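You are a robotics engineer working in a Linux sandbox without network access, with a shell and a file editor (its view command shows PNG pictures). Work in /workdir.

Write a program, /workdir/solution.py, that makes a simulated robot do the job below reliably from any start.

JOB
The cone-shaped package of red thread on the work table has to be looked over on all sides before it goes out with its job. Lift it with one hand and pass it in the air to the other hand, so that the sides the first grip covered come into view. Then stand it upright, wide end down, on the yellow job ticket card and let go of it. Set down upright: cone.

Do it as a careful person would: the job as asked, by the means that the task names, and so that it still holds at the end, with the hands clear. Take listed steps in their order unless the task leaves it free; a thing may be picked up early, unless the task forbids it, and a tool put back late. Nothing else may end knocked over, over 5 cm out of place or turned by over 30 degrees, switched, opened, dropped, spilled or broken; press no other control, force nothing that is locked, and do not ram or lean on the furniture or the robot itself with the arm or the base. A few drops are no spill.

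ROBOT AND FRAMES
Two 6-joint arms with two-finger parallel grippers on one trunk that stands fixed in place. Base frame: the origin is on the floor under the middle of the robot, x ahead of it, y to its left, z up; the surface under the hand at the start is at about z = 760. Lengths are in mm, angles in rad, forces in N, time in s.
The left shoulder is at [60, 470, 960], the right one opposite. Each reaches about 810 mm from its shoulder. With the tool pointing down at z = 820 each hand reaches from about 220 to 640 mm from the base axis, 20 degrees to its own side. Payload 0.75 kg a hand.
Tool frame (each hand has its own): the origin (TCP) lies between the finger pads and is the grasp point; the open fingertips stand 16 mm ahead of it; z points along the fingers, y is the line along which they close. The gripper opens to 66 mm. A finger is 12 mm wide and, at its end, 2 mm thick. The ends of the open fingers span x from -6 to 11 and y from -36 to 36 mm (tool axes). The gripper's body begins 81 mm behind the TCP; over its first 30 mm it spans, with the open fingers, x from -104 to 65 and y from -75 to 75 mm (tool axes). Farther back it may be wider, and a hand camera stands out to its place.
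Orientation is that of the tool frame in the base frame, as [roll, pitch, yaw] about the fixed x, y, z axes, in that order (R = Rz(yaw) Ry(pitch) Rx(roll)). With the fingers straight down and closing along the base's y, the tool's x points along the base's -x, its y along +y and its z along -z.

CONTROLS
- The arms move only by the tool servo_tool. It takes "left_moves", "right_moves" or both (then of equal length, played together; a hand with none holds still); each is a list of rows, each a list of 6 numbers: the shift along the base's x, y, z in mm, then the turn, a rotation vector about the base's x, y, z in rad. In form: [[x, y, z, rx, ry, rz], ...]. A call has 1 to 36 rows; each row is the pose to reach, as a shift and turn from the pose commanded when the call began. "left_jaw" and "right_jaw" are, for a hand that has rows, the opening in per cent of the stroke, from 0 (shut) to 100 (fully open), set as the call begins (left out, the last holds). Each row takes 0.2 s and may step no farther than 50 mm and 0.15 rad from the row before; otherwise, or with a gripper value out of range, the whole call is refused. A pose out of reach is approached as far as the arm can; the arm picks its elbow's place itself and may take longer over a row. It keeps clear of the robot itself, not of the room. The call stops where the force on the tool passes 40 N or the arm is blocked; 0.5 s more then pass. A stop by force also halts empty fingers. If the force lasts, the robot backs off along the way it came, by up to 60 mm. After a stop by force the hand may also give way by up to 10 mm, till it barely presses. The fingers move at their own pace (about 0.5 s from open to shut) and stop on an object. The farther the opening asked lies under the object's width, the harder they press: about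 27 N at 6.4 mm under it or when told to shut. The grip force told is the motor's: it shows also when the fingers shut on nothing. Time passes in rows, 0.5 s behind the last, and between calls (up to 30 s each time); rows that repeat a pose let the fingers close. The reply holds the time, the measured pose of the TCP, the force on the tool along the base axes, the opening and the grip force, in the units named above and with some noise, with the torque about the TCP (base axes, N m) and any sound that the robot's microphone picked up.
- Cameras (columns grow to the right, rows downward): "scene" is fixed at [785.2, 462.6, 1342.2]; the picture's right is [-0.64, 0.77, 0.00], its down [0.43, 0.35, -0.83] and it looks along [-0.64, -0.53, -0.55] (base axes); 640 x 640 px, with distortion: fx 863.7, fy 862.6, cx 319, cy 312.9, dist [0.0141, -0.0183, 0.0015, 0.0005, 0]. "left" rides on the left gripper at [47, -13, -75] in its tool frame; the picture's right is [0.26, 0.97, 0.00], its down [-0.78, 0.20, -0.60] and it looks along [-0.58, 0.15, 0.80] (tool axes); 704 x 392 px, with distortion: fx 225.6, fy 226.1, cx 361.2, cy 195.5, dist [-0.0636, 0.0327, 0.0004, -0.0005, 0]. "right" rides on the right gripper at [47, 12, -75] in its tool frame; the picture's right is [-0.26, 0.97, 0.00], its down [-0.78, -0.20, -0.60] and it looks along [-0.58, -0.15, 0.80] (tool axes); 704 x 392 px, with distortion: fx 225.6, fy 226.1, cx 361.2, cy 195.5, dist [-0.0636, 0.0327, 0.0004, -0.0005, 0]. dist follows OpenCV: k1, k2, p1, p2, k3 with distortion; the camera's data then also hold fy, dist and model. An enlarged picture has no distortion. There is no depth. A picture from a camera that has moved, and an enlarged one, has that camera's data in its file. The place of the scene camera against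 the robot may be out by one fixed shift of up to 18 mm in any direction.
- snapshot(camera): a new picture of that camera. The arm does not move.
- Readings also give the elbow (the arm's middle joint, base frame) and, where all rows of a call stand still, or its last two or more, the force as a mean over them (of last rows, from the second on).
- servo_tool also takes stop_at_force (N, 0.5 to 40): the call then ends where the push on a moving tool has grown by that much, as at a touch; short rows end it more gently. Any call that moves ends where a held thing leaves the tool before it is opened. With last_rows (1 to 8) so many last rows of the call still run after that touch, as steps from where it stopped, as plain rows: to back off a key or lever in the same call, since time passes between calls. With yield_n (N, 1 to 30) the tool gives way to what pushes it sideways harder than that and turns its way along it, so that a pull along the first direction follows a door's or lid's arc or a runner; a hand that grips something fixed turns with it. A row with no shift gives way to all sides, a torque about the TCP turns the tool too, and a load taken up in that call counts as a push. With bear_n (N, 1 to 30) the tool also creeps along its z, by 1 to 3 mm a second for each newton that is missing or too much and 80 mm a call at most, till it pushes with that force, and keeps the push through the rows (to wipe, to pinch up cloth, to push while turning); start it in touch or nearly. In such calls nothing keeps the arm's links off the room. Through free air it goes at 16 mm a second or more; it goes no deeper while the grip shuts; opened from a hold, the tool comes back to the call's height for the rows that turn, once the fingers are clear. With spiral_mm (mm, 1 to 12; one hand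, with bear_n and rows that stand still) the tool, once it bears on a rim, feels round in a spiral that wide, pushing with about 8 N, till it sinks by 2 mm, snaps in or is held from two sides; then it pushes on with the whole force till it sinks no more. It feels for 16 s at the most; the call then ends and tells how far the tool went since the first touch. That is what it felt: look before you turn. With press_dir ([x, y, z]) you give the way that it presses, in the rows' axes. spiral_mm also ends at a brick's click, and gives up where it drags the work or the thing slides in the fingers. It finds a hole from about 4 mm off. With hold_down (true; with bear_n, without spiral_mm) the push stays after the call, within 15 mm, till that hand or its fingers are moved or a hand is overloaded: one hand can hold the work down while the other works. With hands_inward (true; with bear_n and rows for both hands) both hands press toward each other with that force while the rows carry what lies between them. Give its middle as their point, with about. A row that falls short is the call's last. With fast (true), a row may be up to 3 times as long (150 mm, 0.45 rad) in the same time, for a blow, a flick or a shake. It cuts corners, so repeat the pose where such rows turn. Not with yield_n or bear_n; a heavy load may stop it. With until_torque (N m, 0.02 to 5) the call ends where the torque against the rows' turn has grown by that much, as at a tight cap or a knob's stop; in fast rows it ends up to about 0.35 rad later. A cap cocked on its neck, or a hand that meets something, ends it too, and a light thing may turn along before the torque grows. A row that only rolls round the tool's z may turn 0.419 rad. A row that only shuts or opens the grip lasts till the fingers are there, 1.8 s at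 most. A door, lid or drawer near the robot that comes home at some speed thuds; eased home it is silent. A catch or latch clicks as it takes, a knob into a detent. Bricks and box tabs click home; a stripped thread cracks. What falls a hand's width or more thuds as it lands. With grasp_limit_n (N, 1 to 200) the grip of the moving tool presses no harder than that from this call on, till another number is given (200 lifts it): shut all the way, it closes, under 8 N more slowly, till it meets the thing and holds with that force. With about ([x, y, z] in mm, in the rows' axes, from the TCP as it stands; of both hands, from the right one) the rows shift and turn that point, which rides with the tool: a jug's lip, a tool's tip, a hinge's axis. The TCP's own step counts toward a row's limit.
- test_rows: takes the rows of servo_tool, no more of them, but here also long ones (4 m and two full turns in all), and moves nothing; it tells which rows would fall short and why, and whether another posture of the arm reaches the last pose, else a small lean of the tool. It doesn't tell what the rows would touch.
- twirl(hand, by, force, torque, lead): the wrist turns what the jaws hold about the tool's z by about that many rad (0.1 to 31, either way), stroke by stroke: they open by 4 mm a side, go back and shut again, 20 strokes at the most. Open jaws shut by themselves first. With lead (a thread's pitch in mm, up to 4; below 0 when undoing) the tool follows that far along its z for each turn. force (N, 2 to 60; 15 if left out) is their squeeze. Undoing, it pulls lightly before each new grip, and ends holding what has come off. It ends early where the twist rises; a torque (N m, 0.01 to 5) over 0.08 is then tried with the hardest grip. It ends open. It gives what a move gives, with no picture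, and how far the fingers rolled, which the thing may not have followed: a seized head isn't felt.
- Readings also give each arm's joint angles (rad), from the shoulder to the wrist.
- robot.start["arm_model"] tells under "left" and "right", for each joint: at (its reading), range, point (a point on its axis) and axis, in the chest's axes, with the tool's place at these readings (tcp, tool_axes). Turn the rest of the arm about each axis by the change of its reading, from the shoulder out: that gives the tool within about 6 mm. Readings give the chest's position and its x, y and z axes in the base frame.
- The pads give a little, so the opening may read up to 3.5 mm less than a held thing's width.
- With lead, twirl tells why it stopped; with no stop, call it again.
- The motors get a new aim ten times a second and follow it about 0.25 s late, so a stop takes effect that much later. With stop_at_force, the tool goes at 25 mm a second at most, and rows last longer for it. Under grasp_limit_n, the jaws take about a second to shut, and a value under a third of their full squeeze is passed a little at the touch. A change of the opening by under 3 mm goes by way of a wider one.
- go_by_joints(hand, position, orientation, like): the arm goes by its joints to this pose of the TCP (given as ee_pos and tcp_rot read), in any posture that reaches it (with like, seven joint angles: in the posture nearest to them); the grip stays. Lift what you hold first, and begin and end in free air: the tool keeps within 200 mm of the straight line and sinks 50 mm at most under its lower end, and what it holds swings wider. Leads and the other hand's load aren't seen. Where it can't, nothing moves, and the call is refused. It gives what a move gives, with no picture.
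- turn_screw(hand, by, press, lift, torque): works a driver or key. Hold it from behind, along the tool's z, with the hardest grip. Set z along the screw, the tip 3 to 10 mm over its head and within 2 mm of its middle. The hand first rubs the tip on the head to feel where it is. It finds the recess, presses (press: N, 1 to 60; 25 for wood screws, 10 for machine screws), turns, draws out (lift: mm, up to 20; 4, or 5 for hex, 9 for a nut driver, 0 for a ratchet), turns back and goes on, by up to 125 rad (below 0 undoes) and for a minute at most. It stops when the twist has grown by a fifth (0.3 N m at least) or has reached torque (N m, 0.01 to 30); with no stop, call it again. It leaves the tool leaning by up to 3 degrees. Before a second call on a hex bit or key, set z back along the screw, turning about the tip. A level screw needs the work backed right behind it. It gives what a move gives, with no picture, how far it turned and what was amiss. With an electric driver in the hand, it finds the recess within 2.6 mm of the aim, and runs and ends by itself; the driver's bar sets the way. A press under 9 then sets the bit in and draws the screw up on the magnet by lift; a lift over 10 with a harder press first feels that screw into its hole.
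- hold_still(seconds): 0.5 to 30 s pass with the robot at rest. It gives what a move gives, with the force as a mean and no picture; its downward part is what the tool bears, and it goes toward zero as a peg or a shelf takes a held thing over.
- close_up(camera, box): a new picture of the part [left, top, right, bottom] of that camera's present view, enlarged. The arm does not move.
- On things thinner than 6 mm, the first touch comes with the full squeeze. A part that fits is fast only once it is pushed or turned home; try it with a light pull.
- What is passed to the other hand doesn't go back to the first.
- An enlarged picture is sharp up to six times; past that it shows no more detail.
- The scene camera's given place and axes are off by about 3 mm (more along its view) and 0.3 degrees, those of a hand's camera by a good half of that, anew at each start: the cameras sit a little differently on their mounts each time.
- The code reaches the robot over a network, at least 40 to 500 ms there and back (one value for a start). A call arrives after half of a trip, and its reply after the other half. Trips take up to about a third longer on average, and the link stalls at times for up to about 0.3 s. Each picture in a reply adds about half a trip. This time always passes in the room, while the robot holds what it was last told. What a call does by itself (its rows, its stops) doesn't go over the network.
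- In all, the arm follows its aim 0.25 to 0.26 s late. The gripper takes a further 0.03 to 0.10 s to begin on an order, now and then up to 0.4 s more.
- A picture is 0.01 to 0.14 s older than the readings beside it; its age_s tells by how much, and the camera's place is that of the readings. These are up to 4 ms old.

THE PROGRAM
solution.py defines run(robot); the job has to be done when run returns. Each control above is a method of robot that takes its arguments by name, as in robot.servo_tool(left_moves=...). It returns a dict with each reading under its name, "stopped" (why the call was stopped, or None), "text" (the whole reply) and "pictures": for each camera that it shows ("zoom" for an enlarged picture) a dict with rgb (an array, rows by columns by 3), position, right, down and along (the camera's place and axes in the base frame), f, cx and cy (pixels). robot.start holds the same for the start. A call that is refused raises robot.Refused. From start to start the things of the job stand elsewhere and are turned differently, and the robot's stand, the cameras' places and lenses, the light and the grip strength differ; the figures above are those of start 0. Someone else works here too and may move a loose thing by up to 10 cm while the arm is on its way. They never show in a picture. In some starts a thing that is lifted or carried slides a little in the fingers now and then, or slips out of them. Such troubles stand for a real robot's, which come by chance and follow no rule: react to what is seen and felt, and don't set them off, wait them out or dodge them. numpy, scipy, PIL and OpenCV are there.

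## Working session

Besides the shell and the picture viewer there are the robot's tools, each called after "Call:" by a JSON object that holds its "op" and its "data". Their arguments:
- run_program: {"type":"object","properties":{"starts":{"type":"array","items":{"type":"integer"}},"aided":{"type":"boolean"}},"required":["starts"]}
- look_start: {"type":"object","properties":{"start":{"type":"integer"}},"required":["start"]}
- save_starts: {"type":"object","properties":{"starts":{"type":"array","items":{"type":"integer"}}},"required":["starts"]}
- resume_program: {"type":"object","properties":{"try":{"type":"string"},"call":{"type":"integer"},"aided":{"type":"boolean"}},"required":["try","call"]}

Start 0 reads:
t: 0.0
left_ee_pos: [382.3, 294.5, 1003.7]
left_tcp_rot: [3.136, -0.009, -3.141]
left_wrist_force: [0.3, -0.1, 0.0]
left_moment: [-0.01, 0.01, -0.03]
left_gripper_width: 66.2
left_grip_force: 0.1
left_joint angles: [0.499, 0.049, 0.0, 1.702, 0.0, 1.403, 0.497]
left_elbow: [125.7, 436.1, 1256.9]
right_ee_pos: [351.2, -44.6, 1026.1]
right_tcp_rot: [-3.13, -0.009, -3.14]
right_wrist_force: [0.5, 0.5, 0.2]
right_moment: [-0.04, 0.03, -0.02]
right_gripper_width: 66.0
right_grip_force: 0.0
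right_joint angles: [0.97, 0.627, 0.0, 0.752, 0.0, 1.778, 0.967]
right_elbow: [186.0, -284.5, 1167.7]
chest position: [-0.1, -0.1, 960.0]
chest axes: [[1.0, 0.0, 0.0], [0.0, 1.0, 0.0], [0.0, 0.0, 1.0]]
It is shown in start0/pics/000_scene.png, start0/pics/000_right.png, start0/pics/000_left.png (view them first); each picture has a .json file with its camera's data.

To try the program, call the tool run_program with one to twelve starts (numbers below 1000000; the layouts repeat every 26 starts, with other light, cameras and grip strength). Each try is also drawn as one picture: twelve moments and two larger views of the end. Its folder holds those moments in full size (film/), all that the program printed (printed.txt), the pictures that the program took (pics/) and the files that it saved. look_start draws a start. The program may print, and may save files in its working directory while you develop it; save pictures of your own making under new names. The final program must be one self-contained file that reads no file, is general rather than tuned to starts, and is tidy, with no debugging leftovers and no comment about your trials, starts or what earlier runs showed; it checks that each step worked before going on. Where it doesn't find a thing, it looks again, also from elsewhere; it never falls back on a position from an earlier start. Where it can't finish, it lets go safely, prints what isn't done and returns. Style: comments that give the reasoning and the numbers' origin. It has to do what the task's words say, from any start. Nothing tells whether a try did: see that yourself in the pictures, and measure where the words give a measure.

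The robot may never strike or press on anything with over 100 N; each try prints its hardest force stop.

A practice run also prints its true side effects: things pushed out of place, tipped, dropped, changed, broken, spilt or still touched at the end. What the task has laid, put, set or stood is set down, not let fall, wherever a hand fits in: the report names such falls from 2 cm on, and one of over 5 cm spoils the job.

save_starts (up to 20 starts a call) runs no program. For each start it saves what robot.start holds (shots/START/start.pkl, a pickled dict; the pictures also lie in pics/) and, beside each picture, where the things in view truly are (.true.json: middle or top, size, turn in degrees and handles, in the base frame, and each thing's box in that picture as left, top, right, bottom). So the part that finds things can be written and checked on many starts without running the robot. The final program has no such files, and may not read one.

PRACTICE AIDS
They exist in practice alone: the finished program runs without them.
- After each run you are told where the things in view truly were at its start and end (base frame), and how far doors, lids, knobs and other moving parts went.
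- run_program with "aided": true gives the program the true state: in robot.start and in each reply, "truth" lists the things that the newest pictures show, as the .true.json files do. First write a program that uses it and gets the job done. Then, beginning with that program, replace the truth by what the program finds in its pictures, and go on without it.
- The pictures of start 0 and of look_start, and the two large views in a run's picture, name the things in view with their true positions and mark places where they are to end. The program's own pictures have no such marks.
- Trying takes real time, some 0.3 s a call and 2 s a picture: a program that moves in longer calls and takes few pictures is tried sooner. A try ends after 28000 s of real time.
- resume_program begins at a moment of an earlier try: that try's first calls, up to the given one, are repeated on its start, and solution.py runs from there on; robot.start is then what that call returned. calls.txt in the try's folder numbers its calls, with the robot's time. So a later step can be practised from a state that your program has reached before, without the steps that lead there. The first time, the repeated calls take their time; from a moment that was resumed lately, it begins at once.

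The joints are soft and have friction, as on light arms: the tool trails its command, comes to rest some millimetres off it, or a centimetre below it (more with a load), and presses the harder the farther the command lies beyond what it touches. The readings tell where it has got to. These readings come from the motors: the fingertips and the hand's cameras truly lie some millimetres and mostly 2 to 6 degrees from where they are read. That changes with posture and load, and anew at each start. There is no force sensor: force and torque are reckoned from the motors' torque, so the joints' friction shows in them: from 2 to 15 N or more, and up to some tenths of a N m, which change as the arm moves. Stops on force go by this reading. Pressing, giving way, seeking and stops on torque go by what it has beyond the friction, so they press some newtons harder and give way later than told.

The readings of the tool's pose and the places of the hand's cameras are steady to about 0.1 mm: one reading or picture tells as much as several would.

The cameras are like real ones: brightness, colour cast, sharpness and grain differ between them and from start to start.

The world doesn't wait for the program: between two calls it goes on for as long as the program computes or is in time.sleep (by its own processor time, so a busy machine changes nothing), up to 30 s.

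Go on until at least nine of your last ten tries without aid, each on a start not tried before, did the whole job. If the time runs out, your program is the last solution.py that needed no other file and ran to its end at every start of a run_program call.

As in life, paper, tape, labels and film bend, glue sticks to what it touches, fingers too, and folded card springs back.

```bash
cd /workdir; ls -laR . | head -50; cat start0/pics/*.json; nproc; python3 -V
```

```text
.:
total 16
drwxr-xr-x  4 agent agent 4096 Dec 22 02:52 .
drwxr-xr-x 22 root  root  4096 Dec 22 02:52 ..
drwxr-xr-x  2 agent agent 4096 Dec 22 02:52 pics
drwxr-xr-x  3 agent agent 4096 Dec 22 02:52 start0

./pics:
total 8
drwxr-xr-x 2 agent agent 4096 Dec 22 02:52 .
drwxr-xr-x 4 agent agent 4096 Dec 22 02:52 ..

./start0:
total 12
drwxr-xr-x 3 agent agent 4096 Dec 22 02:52 .
drwxr-xr-x 4 agent agent 4096 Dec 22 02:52 ..
drwxr-xr-x 2 agent agent 4096 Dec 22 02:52 pics

./start0/pics:
total 1184
drwxr-xr-x 2 agent agent   4096 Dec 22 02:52 .
drwxr-xr-x 3 agent agent   4096 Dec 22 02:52 ..
-rw-r--r-- 1 agent agent    272 Jan  1  1970 000_left.json
-rw-r--r-- 1 agent agent 378013 Jan  1  1970 000_left.png
-rw-r--r-- 1 agent agent    274 Jan  1  1970 000_right.json
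-rw-r--r-- 1 agent agent 324023 Jan  1  1970 000_right.png
-rw-r--r-- 1 agent agent    272 Jan  1  1970 000_scene.json
-rw-r--r-- 1 agent agent 480138 Jan  1  1970 000_scene.png
{"position": [334.4, 281.4, 1080.2], "right": [-0.2547, 0.967, 0.0063], "down": [0.7817, 0.2021, 0.59], "along": [0.5692, 0.1551, -0.8074], "f": 225.6, "cx": 361.2, "cy": 195.5, "fy": 226.1, "dist": [-0.0636, 0.0327, 0.0004, -0.0005, 0], "model": "radial", "age_s": 0.036}{"position": [305.0, -30.9, 1102.3], "right": [0.2541, 0.9671, -0.0157], "down": [0.781, -0.1956, 0.593], "along": [0.5705, -0.1629, -0.805], "f": 225.6, "cx": 361.2, "cy": 195.5, "fy": 226.1, "dist": [-0.0636, 0.0327, 0.0004, -0.0005, 0], "model": "radial", "age_s": 0.026}{"position": [785.2, 462.6, 1342.2], "right": [-0.6369, 0.771, 0.0], "down": [0.4256, 0.3516, -0.8338], "along": [-0.6429, -0.5311, -0.552], "f": 863.7, "cx": 319.0, "cy": 312.9, "fy": 862.6, "dist": [0.0141, -0.0183, 0.0015, 0.0005, 0], "model": "radial", "age_s": 0.027}2
Python 3.13.15
```

View /workdir/start0/pics/000_scene.png

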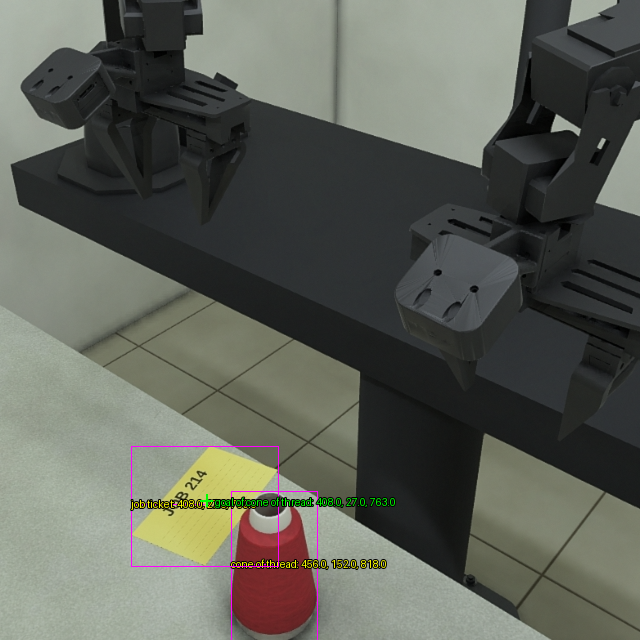

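View /workdir/start0/pics/000_left.png

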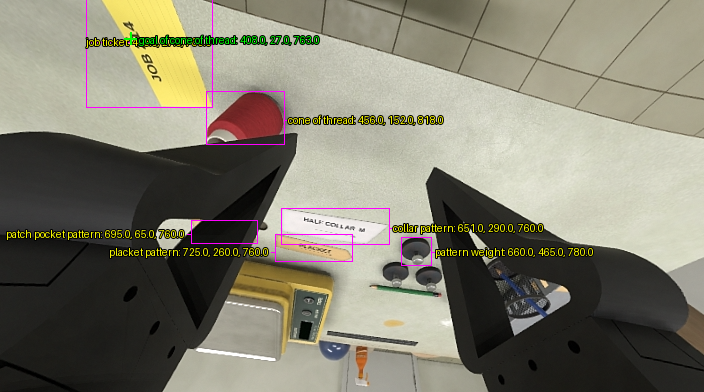

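View /workdir/start0/pics/000_right.png

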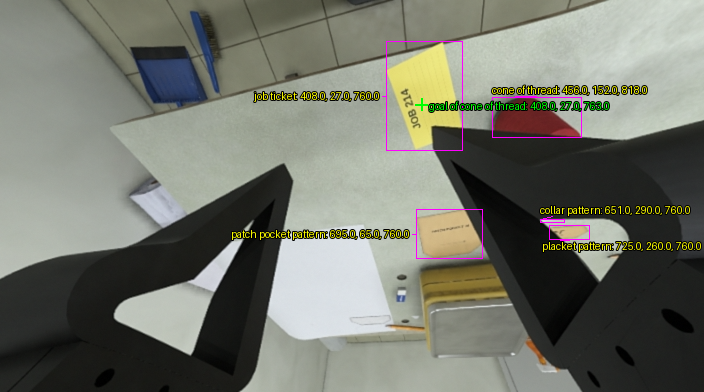

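Call:
{"op": "save_starts", "data": {"starts": [0,1,2,3,4,5,6,7,8,9,10,11,12]}}

```text
shots/0: start.pkl, pics/000_scene.true.json, pics/000_right.true.json, pics/000_left.true.json
shots/1: start.pkl, pics/000_scene.true.json, pics/000_right.true.json, pics/000_left.true.json
shots/2: start.pkl, pics/000_scene.true.json, pics/000_right.true.json, pics/000_left.true.json
shots/3: start.pkl, pics/000_scene.true.json, pics/000_right.true.json, pics/000_left.true.json
shots/4: start.pkl, pics/000_scene.true.json, pics/000_right.true.json, pics/000_left.true.json
shots/5: start.pkl, pics/000_scene.true.json, pics/000_right.true.json, pics/000_left.true.json
shots/6: start.pkl, pics/000_scene.true.json, pics/000_right.true.json, pics/000_left.true.json
shots/7: start.pkl, pics/000_scene.true.json, pics/000_right.true.json, pics/000_left.true.json
shots/8: start.pkl, pics/000_scene.true.json, pics/000_right.true.json, pics/000_left.true.json
shots/9: start.pkl, pics/000_scene.true.json, pics/000_right.true.json, pics/000_left.true.json
shots/10: start.pkl, pics/000_scene.true.json, pics/000_right.true.json, pics/000_left.true.json
shots/11: start.pkl, pics/000_scene.true.json, pics/000_right.true.json, pics/000_left.true.json
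shots/12: start.pkl, pics/000_scene.true.json, pics/000_right.true.json, pics/000_left.true.json
```

```bash
cd /workdir; cat shots/0/pics/*.true.json; python3 -c "
import pickle,pprint
s=pickle.load(open('shots/0/start.pkl','rb'))
for k,v in s.items():
    if k=='pictures':
        for c,p in v.items(): print(c,{a:(b if a!='rgb' else b.shape) for a,b in p.items()})
    else: print(k,':'); pprint.pprint(v,width=160)
"; ls shots/0 shots/0/pics
```

```text
{"time_s": 0.0, "things": [{"name": "cone of thread", "centre": [456.0, 152.0, 818.0], "size": [68.0, 68.0, 117.0], "yaw": -16.0, "tilt": 0, "foot_top_z": [760.0, 877.0], "box": [206, 91, 284, 144]}, {"name": "job ticket", "centre": [408.0, 27.0, 760.0], "size": [127.0, 76.0, 0.0], "yaw": -167.0, "tilt": 0, "foot_top_z": [760.0, 760.0], "box": [86, -25, 212, 107]}, {"name": "collar pattern", "centre": [651.0, 290.0, 760.0], "size": [210.0, 72.0, 1.0], "yaw": 91.0, "tilt": 0, "foot_top_z": [760.0, 761.0], "box": [281, 208, 389, 244]}, {"name": "pattern weight", "centre": [660.0, 465.0, 780.0], "size": [60.0, 60.0, 41.0], "yaw": 170.0, "tilt": 0, "foot_top_z": [760.0, 801.0], "box": [401, 237, 431, 265]}, {"name": "placket pattern", "centre": [725.0, 260.0, 760.0], "size": [170.0, 40.0, 1.0], "yaw": 87.0, "tilt": 0, "foot_top_z": [760.0, 761.0], "box": [275, 234, 352, 261]}, {"name": "patch pocket pattern", "centre": [695.0, 65.0, 760.0], "size": [130.0, 140.0, 1.0], "yaw": 94.0, "tilt": 0, "foot_top_z": [760.0, 761.0], "box": [191, 220, 257, 243]}]}{"time_s": 0.0, "things": [{"name": "cone of thread", "centre": [456.0, 152.0, 818.0], "size": [68.0, 68.0, 117.0], "yaw": -16.0, "tilt": 0, "foot_top_z": [760.0, 877.0], "box": [492, 97, 581, 137]}, {"name": "job ticket", "centre": [408.0, 27.0, 760.0], "size": [127.0, 76.0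, 0.0], "yaw": -167.0, "tilt": 0, "foot_top_z": [760.0, 760.0], "box": [386, 41, 462, 150]}, {"name": "collar pattern", "centre": [651.0, 290.0, 760.0], "size": [210.0, 72.0, 1.0], "yaw": 91.0, "tilt": 0, "foot_top_z": [760.0, 761.0], "box": [540, 219, 564, 222]}, {"name": "pattern weight", "centre": [660.0, 465.0, 780.0], "size": [60.0, 60.0, 41.0], "yaw": 170.0, "tilt": 0, "foot_top_z": [760.0, 801.0]}, {"name": "placket pattern", "centre": [725.0, 260.0, 760.0], "size": [170.0, 40.0, 1.0], "yaw": 87.0, "tilt": 0, "foot_top_z": [760.0, 761.0], "box": [549, 225, 589, 239]}, {"name": "patch pocket pattern", "centre": [695.0, 65.0, 760.0], "size": [130.0, 140.0, 1.0], "yaw": 94.0, "tilt": 0, "foot_top_z": [760.0, 761.0], "box": [416, 209, 482, 258]}]}{"time_s": 0.0, "things": [{"name": "cone of thread", "centre": [456.0, 152.0, 818.0], "size": [68.0, 68.0, 117.0], "yaw": -16.0, "tilt": 0, "foot_top_z": [760.0, 877.0], "box": [231, 491, 317, 641]}, {"name": "job ticket", "centre": [408.0, 27.0, 760.0], "size": [127.0, 76.0, 0.0], "yaw": -167.0, "tilt": 0, "foot_top_z": [760.0, 760.0], "box": [131, 446, 278, 566]}, {"name": "collar pattern", "centre": [651.0, 290.0, 760.0], "size": [210.0, 72.0, 1.0], "yaw": 91.0, "tilt": 0, "foot_top_z": [760.0, 761.0]}, {"name": "pattern weight", "centre": [660.0, 465.0, 780.0], "size": [60.0, 60.0, 41.0], "yaw": 170.0, "tilt": 0, "foot_top_z": [760.0, 801.0]}, {"name": "placket pattern", "centre": [725.0, 260.0, 760.0], "size": [170.0, 40.0, 1.0], "yaw": 87.0, "tilt": 0, "foot_top_z": [760.0, 761.0]}, {"name": "patch pocket pattern", "centre": [695.0, 65.0, 760.0], "size": [130.0, 140.0, 1.0], "yaw": 94.0, "tilt": 0, "foot_top_z": [760.0, 761.0]}]}stopped :
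None
text :
('t: 0.0\n'
 'left_ee_pos: [382.3, 294.5, 1003.7]\n'
 'left_tcp_rot: [3.136, -0.009, -3.141]\n'
 'left_wrist_force: [0.3, -0.1, 0.0]\n'
 'left_moment: [-0.01, 0.01, -0.03]\n'
 'left_gripper_width: 66.2\n'
 'left_grip_force: 0.1\n'
 'left_joint angles: [0.499, 0.049, 0.0, 1.702, 0.0, 1.403, 0.497]\n'
 'left_elbow: [125.7, 436.1, 1256.9]\n'
 'right_ee_pos: [351.2, -44.6, 1026.1]\n'
 'right_tcp_rot: [-3.13, -0.009, -3.14]\n'
 'right_wrist_force: [0.5, 0.5, 0.2]\n'
 'right_moment: [-0.04, 0.03, -0.02]\n'
 'right_gripper_width: 66.0\n'
 'right_grip_force: 0.0\n'
 'right_joint angles: [0.97, 0.627, 0.0, 0.752, 0.0, 1.778, 0.967]\n'
 'right_elbow: [186.0, -284.5, 1167.7]\n'
 'chest position: [-0.1, -0.1, 960.0]\n'
 'chest axes: [[1.0, 0.0, 0.0], [0.0, 1.0, 0.0], [0.0, 0.0, 1.0]]')
t :
0.0
left_ee_pos :
[382.3, 294.5, 1003.7]
left_tcp_rot :
[3.136, -0.009, -3.141]
left_wrist_force :
[0.3, -0.1, 0.0]
left_moment :
[-0.01, 0.01, -0.03]
left_gripper_width :
66.2
left_grip_force :
0.1
left_joint angles :
[0.499, 0.049, 0.0, 1.702, 0.0, 1.403, 0.497]
left_elbow :
[125.7, 436.1, 1256.9]
right_ee_pos :
[351.2, -44.6, 1026.1]
right_tcp_rot :
[-3.13, -0.009, -3.14]
right_wrist_force :
[0.5, 0.5, 0.2]
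right_moment :
[-0.04, 0.03, -0.02]
right_gripper_width :
66.0
right_grip_force :
0.0
right_joint angles :
[0.97, 0.627, 0.0, 0.752, 0.0, 1.778, 0.967]
right_elbow :
[186.0, -284.5, 1167.7]
chest position :
[-0.1, -0.1, 960.0]
chest axes :
[[1.0, 0.0, 0.0], [0.0, 1.0, 0.0], [0.0, 0.0, 1.0]]
scene {'position': array([ 785.2,  462.6, 1342.2]), 'right': array([-0.6369,  0.771 ,  0.    ]), 'down': array([ 0.4256,  0.3516, -0.8338]), 'along': array([-0.6429, -0.5311, -0.552 ]), 'f': 863.7, 'cx': 319.0, 'cy': 312.9, 'fy': 862.6, 'dist': array([ 0.0141, -0.0183,  0.0015,  0.0005,  0.    ]), 'model': 'radial', 'age_s': 0.027, 'rgb': (640, 640, 3)}
right {'position': array([ 305. ,  -30.9, 1102.3]), 'right': array([ 0.2541,  0.9671, -0.0157]), 'down': array([ 0.781 , -0.1956,  0.593 ]), 'along': array([ 0.5705, -0.1629, -0.805 ]), 'f': 225.6, 'cx': 361.2, 'cy': 195.5, 'fy': 226.1, 'dist': array([-0.0636,  0.0327,  0.0004, -0.0005,  0.    ]), 'model': 'radial', 'age_s': 0.026, 'rgb': (392, 704, 3)}
left {'position': array([ 334.4,  281.4, 1080.2]), 'right': array([-0.2547,  0.967 ,  0.0063]), 'down': array([0.7817, 0.2021, 0.59  ]), 'along': array([ 0.5692,  0.1551, -0.8074]), 'f': 225.6, 'cx': 361.2, 'cy': 195.5, 'fy': 226.1, 'dist': array([-0.0636,  0.0327,  0.0004, -0.0005,  0.    ]), 'model': 'radial', 'age_s': 0.036, 'rgb': (392, 704, 3)}
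arm_model :
{'left': {'at': [0.49899, 0.04817, 0.0, 1.701, 0.00017, 1.40412, 0.49742],
          'axis': [[0.0, 0.0, -1.0],
                   [0.4785, 0.8781, 0.0],
                   [0.0, 0.0, 0.0],
                   [0.4785, 0.8781, 0.0],
                   [-0.8641, 0.4709, 0.1775],
                   [0.4785, 0.8781, -0.0001],
                   [0.0104, -0.0055, 0.9999]],
          'point': [[60.0, 470.0, -48.0],
                    [60.0, 470.0, 0.0],
                    [60.0, 470.0, 0.0],
                    [124.9, 434.6, 296.8],
                    [297.7, 340.4, 261.3],
                    [384.2, 293.4, 243.5],
                    [383.1, 293.9, 138.8]],
          'range': [[-3.05433, 3.05433], [-1.81514, 1.22173], [0.0, 0.0], [0.03491, 3.10669], [-3.05433, 3.05433], [-1.8326, 2.19911], [-3.05433, 3.05433]],
          'slides': [False, False, False, False, False, False, False],
          'tcp': [382.2, 294.5, 43.8],
          'tool_axes': [[-1.0, 0.0007, 0.0096], [0.0007, 1.0, 0.0055], [-0.0096, 0.0055, -0.9999]]},
 'right': {'at': [0.97058, 0.62588, 0.0, 0.75224, 0.00052, 1.77884, 0.96726],
           'axis': [[0.0, 0.0, 1.0],
                    [-0.8252, 0.5648, 0.0],
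                    [0.0, 0.0, 0.0],
                    [-0.8252, 0.5648, 0.0],
                    [0.5543, 0.81, 0.1915],
                    [-0.8253, 0.5647, 0.0005],
                    [-0.0091, -0.0124, -0.9999]],
           'point': [[60.0, -470.0, -48.1],
                     [60.0, -470.0, 0.0],
                     [60.0, -470.0, 0.0],
                     [186.5, -285.1, 208.2],
                     [297.4, -123.1, 246.5],
                     [352.8, -42.1, 265.7],
                     [351.9, -43.4, 161.0]],
           'range': [[-3.05433, 3.05433], [-1.81514, 1.22173], [0.0, 0.0], [0.03491, 3.10669], [-3.05433, 3.05433], [-1.8326, 2.19911], [-3.05433, 3.05433]],
           'slides': [False, False, False, False, False, False, False],
           'tcp': [351.1, -44.6, 66.0],
           'tool_axes': [[-1.0, -0.0026, 0.0083], [-0.0027, 0.9999, -0.0123], [-0.0083, -0.0124, -0.9999]]}}
shots/0:
pics
start.pkl

shots/0/pics:
000_left.json
000_left.png
000_left.true.json
000_right.json
000_right.png
000_right.true.json
000_scene.json
000_scene.png
000_scene.true.json
```

Call:
{"op": "save_starts", "data": {"starts": [13,14,15,16,17,18,19,20,21,22,23,24,25]}}

```text
shots/13: start.pkl, pics/000_scene.true.json, pics/000_right.true.json, pics/000_left.true.json
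shots/14: start.pkl, pics/000_scene.true.json, pics/000_right.true.json, pics/000_left.true.json
shots/15: start.pkl, pics/000_scene.true.json, pics/000_right.true.json, pics/000_left.true.json
shots/16: start.pkl, pics/000_scene.true.json, pics/000_right.true.json, pics/000_left.true.json
shots/17: start.pkl, pics/000_scene.true.json, pics/000_right.true.json, pics/000_left.true.json
shots/18: start.pkl, pics/000_scene.true.json, pics/000_right.true.json, pics/000_left.true.json
shots/19: start.pkl, pics/000_scene.true.json, pics/000_right.true.json, pics/000_left.true.json
shots/20: start.pkl, pics/000_scene.true.json, pics/000_right.true.json, pics/000_left.true.json
shots/21: start.pkl, pics/000_scene.true.json, pics/000_right.true.json, pics/000_left.true.json
shots/22: start.pkl, pics/000_scene.true.json, pics/000_right.true.json, pics/000_left.true.json
shots/23: start.pkl, pics/000_scene.true.json, pics/000_right.true.json, pics/000_left.true.json
shots/24: start.pkl, pics/000_scene.true.json, pics/000_right.true.json, pics/000_left.true.json
shots/25: start.pkl, pics/000_scene.true.json, pics/000_right.true.json, pics/000_left.true.json
```

```bash
cd /workdir; cat > summ.py <<'E'
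import pickle,json,glob,numpy as np
for i in range(26):
    try: s=pickle.load(open(f'shots/{i}/start.pkl','rb'))
    except: continue
    T={}
    for c in ['scene','left','right']:
        for t in json.load(open(f'shots/{i}/pics/000_{c}.true.json'))['things']:
            T.setdefault(t['name'],t); T[t['name']].setdefault('in',[])
            if 'box' in t: T[t['name']]['in'].append(c[0])
    print(i,'L',s['left_ee_pos'],'R',s['right_ee_pos'],'chest',s['chest position'],'cam',s['pictures']['scene']['position'], s['pictures']['scene']['along'],s['pictures']['scene']['f'])
    for n,t in T.items():
        print('    ',n,t['centre'],t['size'],t['yaw'],t['tilt'],t['foot_top_z'],t['in'])
E
python3 summ.py
```

```text
0 L [382.3, 294.5, 1003.7] R [351.2, -44.6, 1026.1] chest [-0.1, -0.1, 960.0] cam [ 785.2  462.6 1342.2] [-0.6429 -0.5311 -0.552 ] 863.7
     cone of thread [456.0, 152.0, 818.0] [68.0, 68.0, 117.0] -16.0 0 [760.0, 877.0] ['s', 'l', 'r']
     job ticket [408.0, 27.0, 760.0] [127.0, 76.0, 0.0] -167.0 0 [760.0, 760.0] ['s', 'l', 'r']
     collar pattern [651.0, 290.0, 760.0] [210.0, 72.0, 1.0] 91.0 0 [760.0, 761.0] ['l', 'r']
     pattern weight [660.0, 465.0, 780.0] [60.0, 60.0, 41.0] 170.0 0 [760.0, 801.0] ['l']
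     placket pattern [725.0, 260.0, 760.0] [170.0, 40.0, 1.0] 87.0 0 [760.0, 761.0] ['l', 'r']
     patch pocket pattern [695.0, 65.0, 760.0] [130.0, 140.0, 1.0] 94.0 0 [760.0, 761.0] ['l', 'r']
1 L [424.9, 762.0, 994.6] R [373.9, -186.9, 1003.5] chest [-0.1, 0.1, 960.0] cam [-210.5 -239.2 1453.8] [ 0.6652  0.4487 -0.5968] 612.0
     cone of thread [518.0, 41.0, 818.0] [68.0, 68.0, 117.0] -123.0 0 [760.0, 877.0] ['s', 'r']
     job ticket [473.0, -114.0, 760.0] [127.0, 76.0, 0.0] -133.0 0 [760.0, 760.0] ['s', 'r']
     pencil [620.0, 658.0, 845.0] [190.0, 11.0, 9.0] 90.0 58 [762.0, 928.0] ['s', 'l']
     pen pot [620.0, 635.0, 809.0] [80.0, 80.0, 98.0] 90.0 0 [760.0, 858.0] ['s', 'l']
     cuff pattern [635.0, 820.0, 764.0] [180.0, 60.0, 1.0] 99.0 0 [764.0, 765.0] ['s', 'l']
     pattern tray [740.0, 825.0, 792.0] [255.0, 345.0, 65.0] 90.0 0 [760.0, 825.0] ['s', 'l']
     pattern weight [605.0, 500.0, 780.0] [60.0, 60.0, 41.0] -150.0 0 [760.0, 801.0] ['s']
     electric pencil sharpener [749.0, 635.0, 807.0] [76.0, 91.0, 95.0] 90.0 0 [760.0, 855.0] ['s', 'l']
     patch pocket pattern [645.0, 15.0, 760.0] [130.0, 140.0, 1.0] 94.0 0 [760.0, 761.0] ['s']
2 L [348.3, 232.3, 1063.8] R [275.3, -91.5, 1075.2] chest [-0.0, 0.0, 960.2] cam [ 931.   313.2 1369.1] [-0.7302 -0.3553 -0.5836] 863.7
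     cone of thread [534.0, 157.0, 818.0] [68.0, 68.0, 117.0] -32.0 0 [760.0, 877.0] ['s', 'l', 'r']
     job ticket [501.0, -37.0, 760.0] [127.0, 76.0, 0.0] -38.0 0 [760.0, 760.0] ['s', 'l', 'r']
     collar pattern [601.0, 290.0, 760.0] [210.0, 72.0, 1.0] 91.0 0 [760.0, 761.0] ['l']
     placket pattern [675.0, 260.0, 760.0] [170.0, 40.0, 1.0] 87.0 0 [760.0, 761.0] ['l', 'r']
3 L [434.1, 304.0, 999.3] R [341.8, -91.1, 1007.3] chest [-0.0, -0.2, 959.9] cam [ 844.9  309.  1457.7] [-0.6396 -0.3859 -0.6648] 863.7
     cone of thread [391.0, 136.0, 818.0] [68.0, 68.0, 117.0] 117.0 0 [760.0, 877.0] ['s', 'l', 'r']
     job ticket [454.0, -46.0, 760.0] [127.0, 76.0, 0.0] 46.0 0 [760.0, 760.0] ['s', 'l', 'r']
     collar pattern [601.0, 340.0, 760.0] [210.0, 72.0, 1.0] 91.0 0 [760.0, 761.0] ['l']
     placket pattern [675.0, 310.0, 760.0] [170.0, 40.0, 1.0] 87.0 0 [760.0, 761.0] ['l', 'r']
     pattern weight [610.0, 515.0, 780.0] [60.0, 60.0, 41.0] 170.0 0 [760.0, 801.0] ['l', 'l', 'l', 'l']
     patch pocket pattern [645.0, 115.0, 760.0] [130.0, 140.0, 1.0] 94.0 0 [760.0, 761.0] ['l', 'r']Traceback (most recent call last):
  File "/workdir/summ.py", line 12, in <module>
    print('    ',n,t['centre'],t['size'],t['yaw'],t['tilt'],t['foot_top_z'],t['in'])
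                               ~^^^^^^^^
KeyError: 'size'
```

```bash
cd /workdir; cat > summ.py <<'E'
import pickle,json,glob,numpy as np
for i in range(26):
    try: s=pickle.load(open(f'shots/{i}/start.pkl','rb'))
    except: continue
    T={}
    for c in ['scene','left','right']:
        for t in json.load(open(f'shots/{i}/pics/000_{c}.true.json'))['things']:
            T.setdefault(t['name'],t); T[t['name']].setdefault('in','')
            if 'box' in t: T[t['name']]['in']+=c[0]
    f=lambda v:[int(round(x)) for x in v]
    print(i,'L',f(s['left_ee_pos']),'R',f(s['right_ee_pos']),'chest',f(s['chest position']),'cam',f(s['pictures']['scene']['position']),s['pictures']['scene']['f'])
    for n,t in T.items():
        if n in('cone of thread','job ticket'): print('    ',n,t['centre'],t['size'],t['yaw'],t['tilt'],t['in'])
    print('      ',[(n,f(t.get('centre',t.get('top',[0])))) for n,t in T.items() if n not in('cone of thread','job ticket') and t.get('centre',t.get('top',[0]))[0]<700])
E
python3 summ.py
python3 -c "
from PIL import Image
for k in range(3):
    ids=list(range(26))[k*9:k*9+9]
    W=Image.new('RGB',(640*3,640*3))
    for j,i in enumerate(ids):
        im=Image.open(f'shots/{i}/pics/000_scene.png'); print(i,im.size,end=';')
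        W.paste(im,(640*(j%3),640*(j//3)))
    W.resize((1500,1500)).save(f'pics/m{k}.png')
"
```

```text
0 L [382, 294, 1004] R [351, -45, 1026] chest [0, 0, 960] cam [785, 463, 1342] 863.7
     cone of thread [456.0, 152.0, 818.0] [68.0, 68.0, 117.0] -16.0 0 slr
     job ticket [408.0, 27.0, 760.0] [127.0, 76.0, 0.0] -167.0 0 slr
       [('collar pattern', [651, 290, 760]), ('pattern weight', [660, 465, 780]), ('patch pocket pattern', [695, 65, 760])]
1 L [425, 762, 995] R [374, -187, 1004] chest [0, 0, 960] cam [-210, -239, 1454] 612.0
     cone of thread [518.0, 41.0, 818.0] [68.0, 68.0, 117.0] -123.0 0 sr
     job ticket [473.0, -114.0, 760.0] [127.0, 76.0, 0.0] -133.0 0 sr
       [('pencil', [620, 658, 845]), ('pen pot', [620, 635, 809]), ('cuff pattern', [635, 820, 764]), ('pattern weight', [605, 500, 780]), ('patch pocket pattern', [645, 15, 760])]
2 L [348, 232, 1064] R [275, -92, 1075] chest [0, 0, 960] cam [931, 313, 1369] 863.7
     cone of thread [534.0, 157.0, 818.0] [68.0, 68.0, 117.0] -32.0 0 slr
     job ticket [501.0, -37.0, 760.0] [127.0, 76.0, 0.0] -38.0 0 slr
       [('collar pattern', [601, 290, 760]), ('placket pattern', [675, 260, 760])]
3 L [434, 304, 999] R [342, -91, 1007] chest [0, 0, 960] cam [845, 309, 1458] 863.7
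     cone of thread [391.0, 136.0, 818.0] [68.0, 68.0, 117.0] 117.0 0 slr
     job ticket [454.0, -46.0, 760.0] [127.0, 76.0, 0.0] 46.0 0 slr
       [('collar pattern', [601, 340, 760]), ('placket pattern', [675, 310, 760]), ('pattern weight', [610, 515, 780]), ('patch pocket pattern', [645, 115, 760])]
4 L [364, 207, 1030] R [279, -80, 1072] chest [0, 0, 960] cam [279, -606, 1336] 839.9
     cone of thread [380.0, 152.0, 818.0] [68.0, 68.0, 117.0] 162.0 0 slr
     job ticket [447.0, -87.0, 760.0] [127.0, 76.0, 0.0] -56.0 0 slr
       [('collar pattern', [601, 340, 760]), ('patch pocket pattern', [645, 115, 760]), ('placket pattern', [675, 310, 760])]
5 L [363, 208, 1035] R [342, -89, 987] chest [0, 0, 960] cam [672, 495, 1450] 846.8
     cone of thread [390.0, 151.0, 818.0] [68.0, 68.0, 117.0] 174.0 0 slr
     job ticket [505.0, -40.0, 760.0] [127.0, 76.0, 0.0] -162.0 0 slr
       [('collar pattern', [601, 290, 760]), ('patch pocket pattern', [645, 65, 760]), ('placket pattern', [675, 260, 760]), ('pattern weight', [610, 465, 780])]
6 L [383, 168, 988] R [338, -103, 986] chest [0, 0, 960] cam [948, -457, 1632] 863.7
     cone of thread [415.0, 68.0, 818.0] [68.0, 68.0, 117.0] 34.0 0 slr
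     job ticket [446.0, -45.0, 760.0] [127.0, 76.0, 0.0] 179.0 0 slr
       [('collar pattern', [601, 190, 760]), ('pattern weight', [610, 365, 780]), ('placket pattern', [675, 160, 760]), ('patch pocket pattern', [645, -35, 760])]
7 L [335, 115, 1049] R [330, -128, 1046] chest [0, 0, 960] cam [741, -543, 1383] 704.5
     cone of thread [586.0, 176.0, 818.0] [68.0, 68.0, 117.0] 70.0 0 slr
     job ticket [508.0, -184.0, 760.0] [127.0, 76.0, 0.0] 122.0 0 slr
       [('collar pattern', [651, 190, 760])]
8 L [327, 138, 1011] R [276, -88, 1057] chest [0, 0, 960] cam [712, -468, 1309] 771.9
     cone of thread [454.0, 140.0, 818.0] [68.0, 68.0, 117.0] 102.0 0 slr
     job ticket [423.0, -96.0, 760.0] [127.0, 76.0, 0.0] 19.0 0 slr
       [('collar pattern', [601, 290, 760]), ('patch pocket pattern', [645, 65, 760]), ('placket pattern', [675, 260, 760])]
9 L [384, 164, 981] R [340, -99, 1015] chest [0, 0, 960] cam [790, -261, 1453] 710.0
     cone of thread [403.0, 112.0, 818.0] [68.0, 68.0, 117.0] -120.0 0 slr
     job ticket [518.0, -32.0, 761.0] [127.0, 76.0, 0.0] -168.0 0 slr
       [('collar pattern', [601, 240, 760]), ('placket pattern', [675, 210, 760]), ('patch pocket pattern', [645, 15, 760]), ('pattern weight', [610, 415, 780])]
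10 L [350, 230, 1013] R [340, -98, 1021] chest [0, 0, 960] cam [819, 548, 1280] 863.7
     cone of thread [464.0, 107.0, 818.0] [68.0, 68.0, 117.0] -1.0 0 slr
     job ticket [548.0, -15.0, 760.0] [127.0, 76.0, 0.0] -97.0 0 sr
       [('collar pattern', [651, 240, 760]), ('pattern weight', [660, 415, 780])]
11 L [280, 75, 1083] R [399, -334, 1010] chest [0, 0, 960] cam [704, 400, 1403] 667.9
     cone of thread [398.0, 73.0, 818.0] [68.0, 68.0, 117.0] 107.0 0 slr
     job ticket [492.0, -287.0, 760.0] [127.0, 76.0, 0.0] -93.0 0 slr
       [('patch pocket pattern', [645, -85, 760])]
12 L [370, 194, 1035] R [336, -112, 1038] chest [0, 0, 960] cam [660, 370, 1445] 770.7
     cone of thread [484.0, 163.0, 818.0] [68.0, 68.0, 117.0] 92.0 0 slr
     job ticket [375.0, -130.0, 760.0] [127.0, 76.0, 0.0] 100.0 0 slr
       [('collar pattern', [601, 140, 760]), ('pattern weight', [610, 315, 780]), ('patch pocket pattern', [645, -85, 760]), ('placket pattern', [675, 110, 760])]
13 L [313, 165, 1060] R [328, -132, 1048] chest [0, 0, 960] cam [686, -624, 1752] 863.7
     cone of thread [495.0, 160.0, 818.0] [68.0, 68.0, 117.0] 112.0 0 slr
     job ticket [460.0, -116.0, 760.0] [127.0, 76.0, 0.0] -117.0 0 slr
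       [('collar pattern', [601, 240, 760]), ('patch pocket pattern', [645, 15, 760])]
14 L [336, 112, 1052] R [264, -121, 1080] chest [0, 0, 960] cam [726, 309, 1452] 863.7
     cone of thread [447.0, 102.0, 818.0] [68.0, 68.0, 117.0] -113.0 0 slr
     job ticket [475.0, -92.0, 760.0] [127.0, 76.0, 0.0] -85.0 0 slr
       []
15 L [385, 262, 993] R [282, -68, 1070] chest [0, 0, 960] cam [1130, 37, 1720] 863.7
     cone of thread [446.0, 189.0, 818.0] [68.0, 68.0, 117.0] -146.0 0 slr
     job ticket [503.0, -18.0, 760.0] [127.0, 76.0, 0.0] 119.0 0 slr
       [('collar pattern', [601, 240, 760]), ('pattern weight', [610, 415, 780]), ('placket pattern', [675, 210, 760]), ('patch pocket pattern', [645, 15, 760])]
16 L [287, -37, 953] R [338, -447, 1003] chest [0, 0, 960] cam [-219, -387, 1352] 720.3
     cone of thread [467.0, -284.0, 818.0] [68.0, 68.0, 117.0] -171.0 0 slr
     job ticket [342.0, -211.0, 760.0] [127.0, 76.0, 0.0] -165.0 0 slr
       [('patch pocket pattern', [502, -410, 760]), ('eraser', [562, -654, 766]), ('placket pattern', [661, -293, 760]), ('collar pattern', [630, -220, 760])]
17 L [312, 730, 966] R [330, -129, 1028] chest [0, 0, 960] cam [1132, 71, 1628] 545.1
     cone of thread [612.0, 246.0, 818.0] [68.0, 68.0, 117.0] 162.0 0 s
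     job ticket [546.0, -184.0, 760.0] [127.0, 76.0, 0.0] 118.0 0 sr
       []
18 L [390, 151, 975] R [278, -84, 1059] chest [0, 0, 960] cam [937, -210, 1330] 751.8
     cone of thread [419.0, 109.0, 818.0] [68.0, 68.0, 117.0] -5.0 0 slr
     job ticket [513.0, -92.0, 760.0] [127.0, 76.0, 0.0] -88.0 0 slr
       [('collar pattern', [601, 290, 760]), ('patch pocket pattern', [645, 65, 760]), ('placket pattern', [675, 260, 760]), ('pattern weight', [610, 465, 780])]
19 L [277, 86, 1053] R [377, -181, 986] chest [0, 0, 960] cam [828, 458, 1336] 743.3
     cone of thread [466.0, 127.0, 818.0] [68.0, 68.0, 117.0] 22.0 0 slr
     job ticket [550.0, -173.0, 760.0] [127.0, 76.0, 0.0] 107.0 0 sr
       [('patch pocket pattern', [695, -35, 760])]
20 L [354, 223, 1024] R [324, -142, 996] chest [0, 0, 960] cam [907, 390, 1314] 863.7
     cone of thread [445.0, 98.0, 818.0] [68.0, 68.0, 117.0] 31.0 0 slr
     job ticket [550.0, -14.0, 760.0] [127.0, 76.0, 0.0] -172.0 0 slr
       [('collar pattern', [651, 240, 760]), ('pattern weight', [660, 415, 780])]
21 L [266, 115, 1068] R [324, -143, 1031] chest [0, 0, 960] cam [697, 394, 1495] 773.9
     cone of thread [440.0, 191.0, 818.0] [68.0, 68.0, 117.0] 66.0 0 slr
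     job ticket [478.0, -159.0, 760.0] [127.0, 76.0, 0.0] 99.0 0 slr
       [('patch pocket pattern', [645, 15, 760])]
22 L [333, 118, 1025] R [379, -264, 1048] chest [0, 0, 960] cam [720, 338, 1467] 753.6
     cone of thread [430.0, 37.0, 818.0] [68.0, 68.0, 117.0] -54.0 0 slr
     job ticket [567.0, -156.0, 760.0] [127.0, 76.0, 0.0] -174.0 0 sr
       [('collar pattern', [601, 190, 760]), ('placket pattern', [675, 160, 760]), ('patch pocket pattern', [645, -35, 760])]
23 L [354, 223, 983] R [346, -75, 976] chest [0, 0, 960] cam [824, -268, 1330] 773.3
     cone of thread [412.0, 145.0, 818.0] [68.0, 68.0, 117.0] -121.0 0 slr
     job ticket [450.0, 7.0, 760.0] [127.0, 76.0, 0.0] 151.0 0 slr
       [('collar pattern', [601, 240, 760]), ('patch pocket pattern', [645, 15, 760]), ('pattern weight', [610, 415, 780]), ('placket pattern', [675, 210, 760])]
24 L [326, 139, 1017] R [333, -119, 1046] chest [0, 0, 960] cam [854, 436, 1789] 863.7
     cone of thread [429.0, 191.0, 818.0] [68.0, 68.0, 117.0] -82.0 0 slr
     job ticket [421.0, -169.0, 760.0] [127.0, 76.0, 0.0] -88.0 0 slr
       [('collar pattern', [601, 240, 760]), ('patch pocket pattern', [645, 15, 760]), ('placket pattern', [675, 210, 760])]
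25 L [328, 133, 1038] R [373, -189, 1024] chest [0, 0, 960] cam [847, 402, 1749] 863.7
     cone of thread [452.0, 99.0, 818.0] [68.0, 68.0, 117.0] 18.0 0 slr
     job ticket [435.0, -95.0, 760.0] [127.0, 76.0, 0.0] -106.0 0 slr
       [('patch pocket pattern', [695, -135, 760]), ('collar pattern', [651, 90, 760]), ('pattern weight', [660, 265, 780])]
0 (640, 640);1 (640, 640);2 (640, 640);3 (640, 640);4 (640, 640);5 (640, 640);6 (640, 640);7 (640, 640);8 (640, 640);9 (640, 640);10 (640, 640);11 (640, 640);12 (640, 640);13 (640, 640);14 (640, 640);15 (640, 640);16 (640, 640);17 (640, 640);18 (640, 640);19 (640, 640);20 (640, 640);21 (640, 640);22 (640, 640);23 (640, 640);24 (640, 640);25 (640, 640);
```

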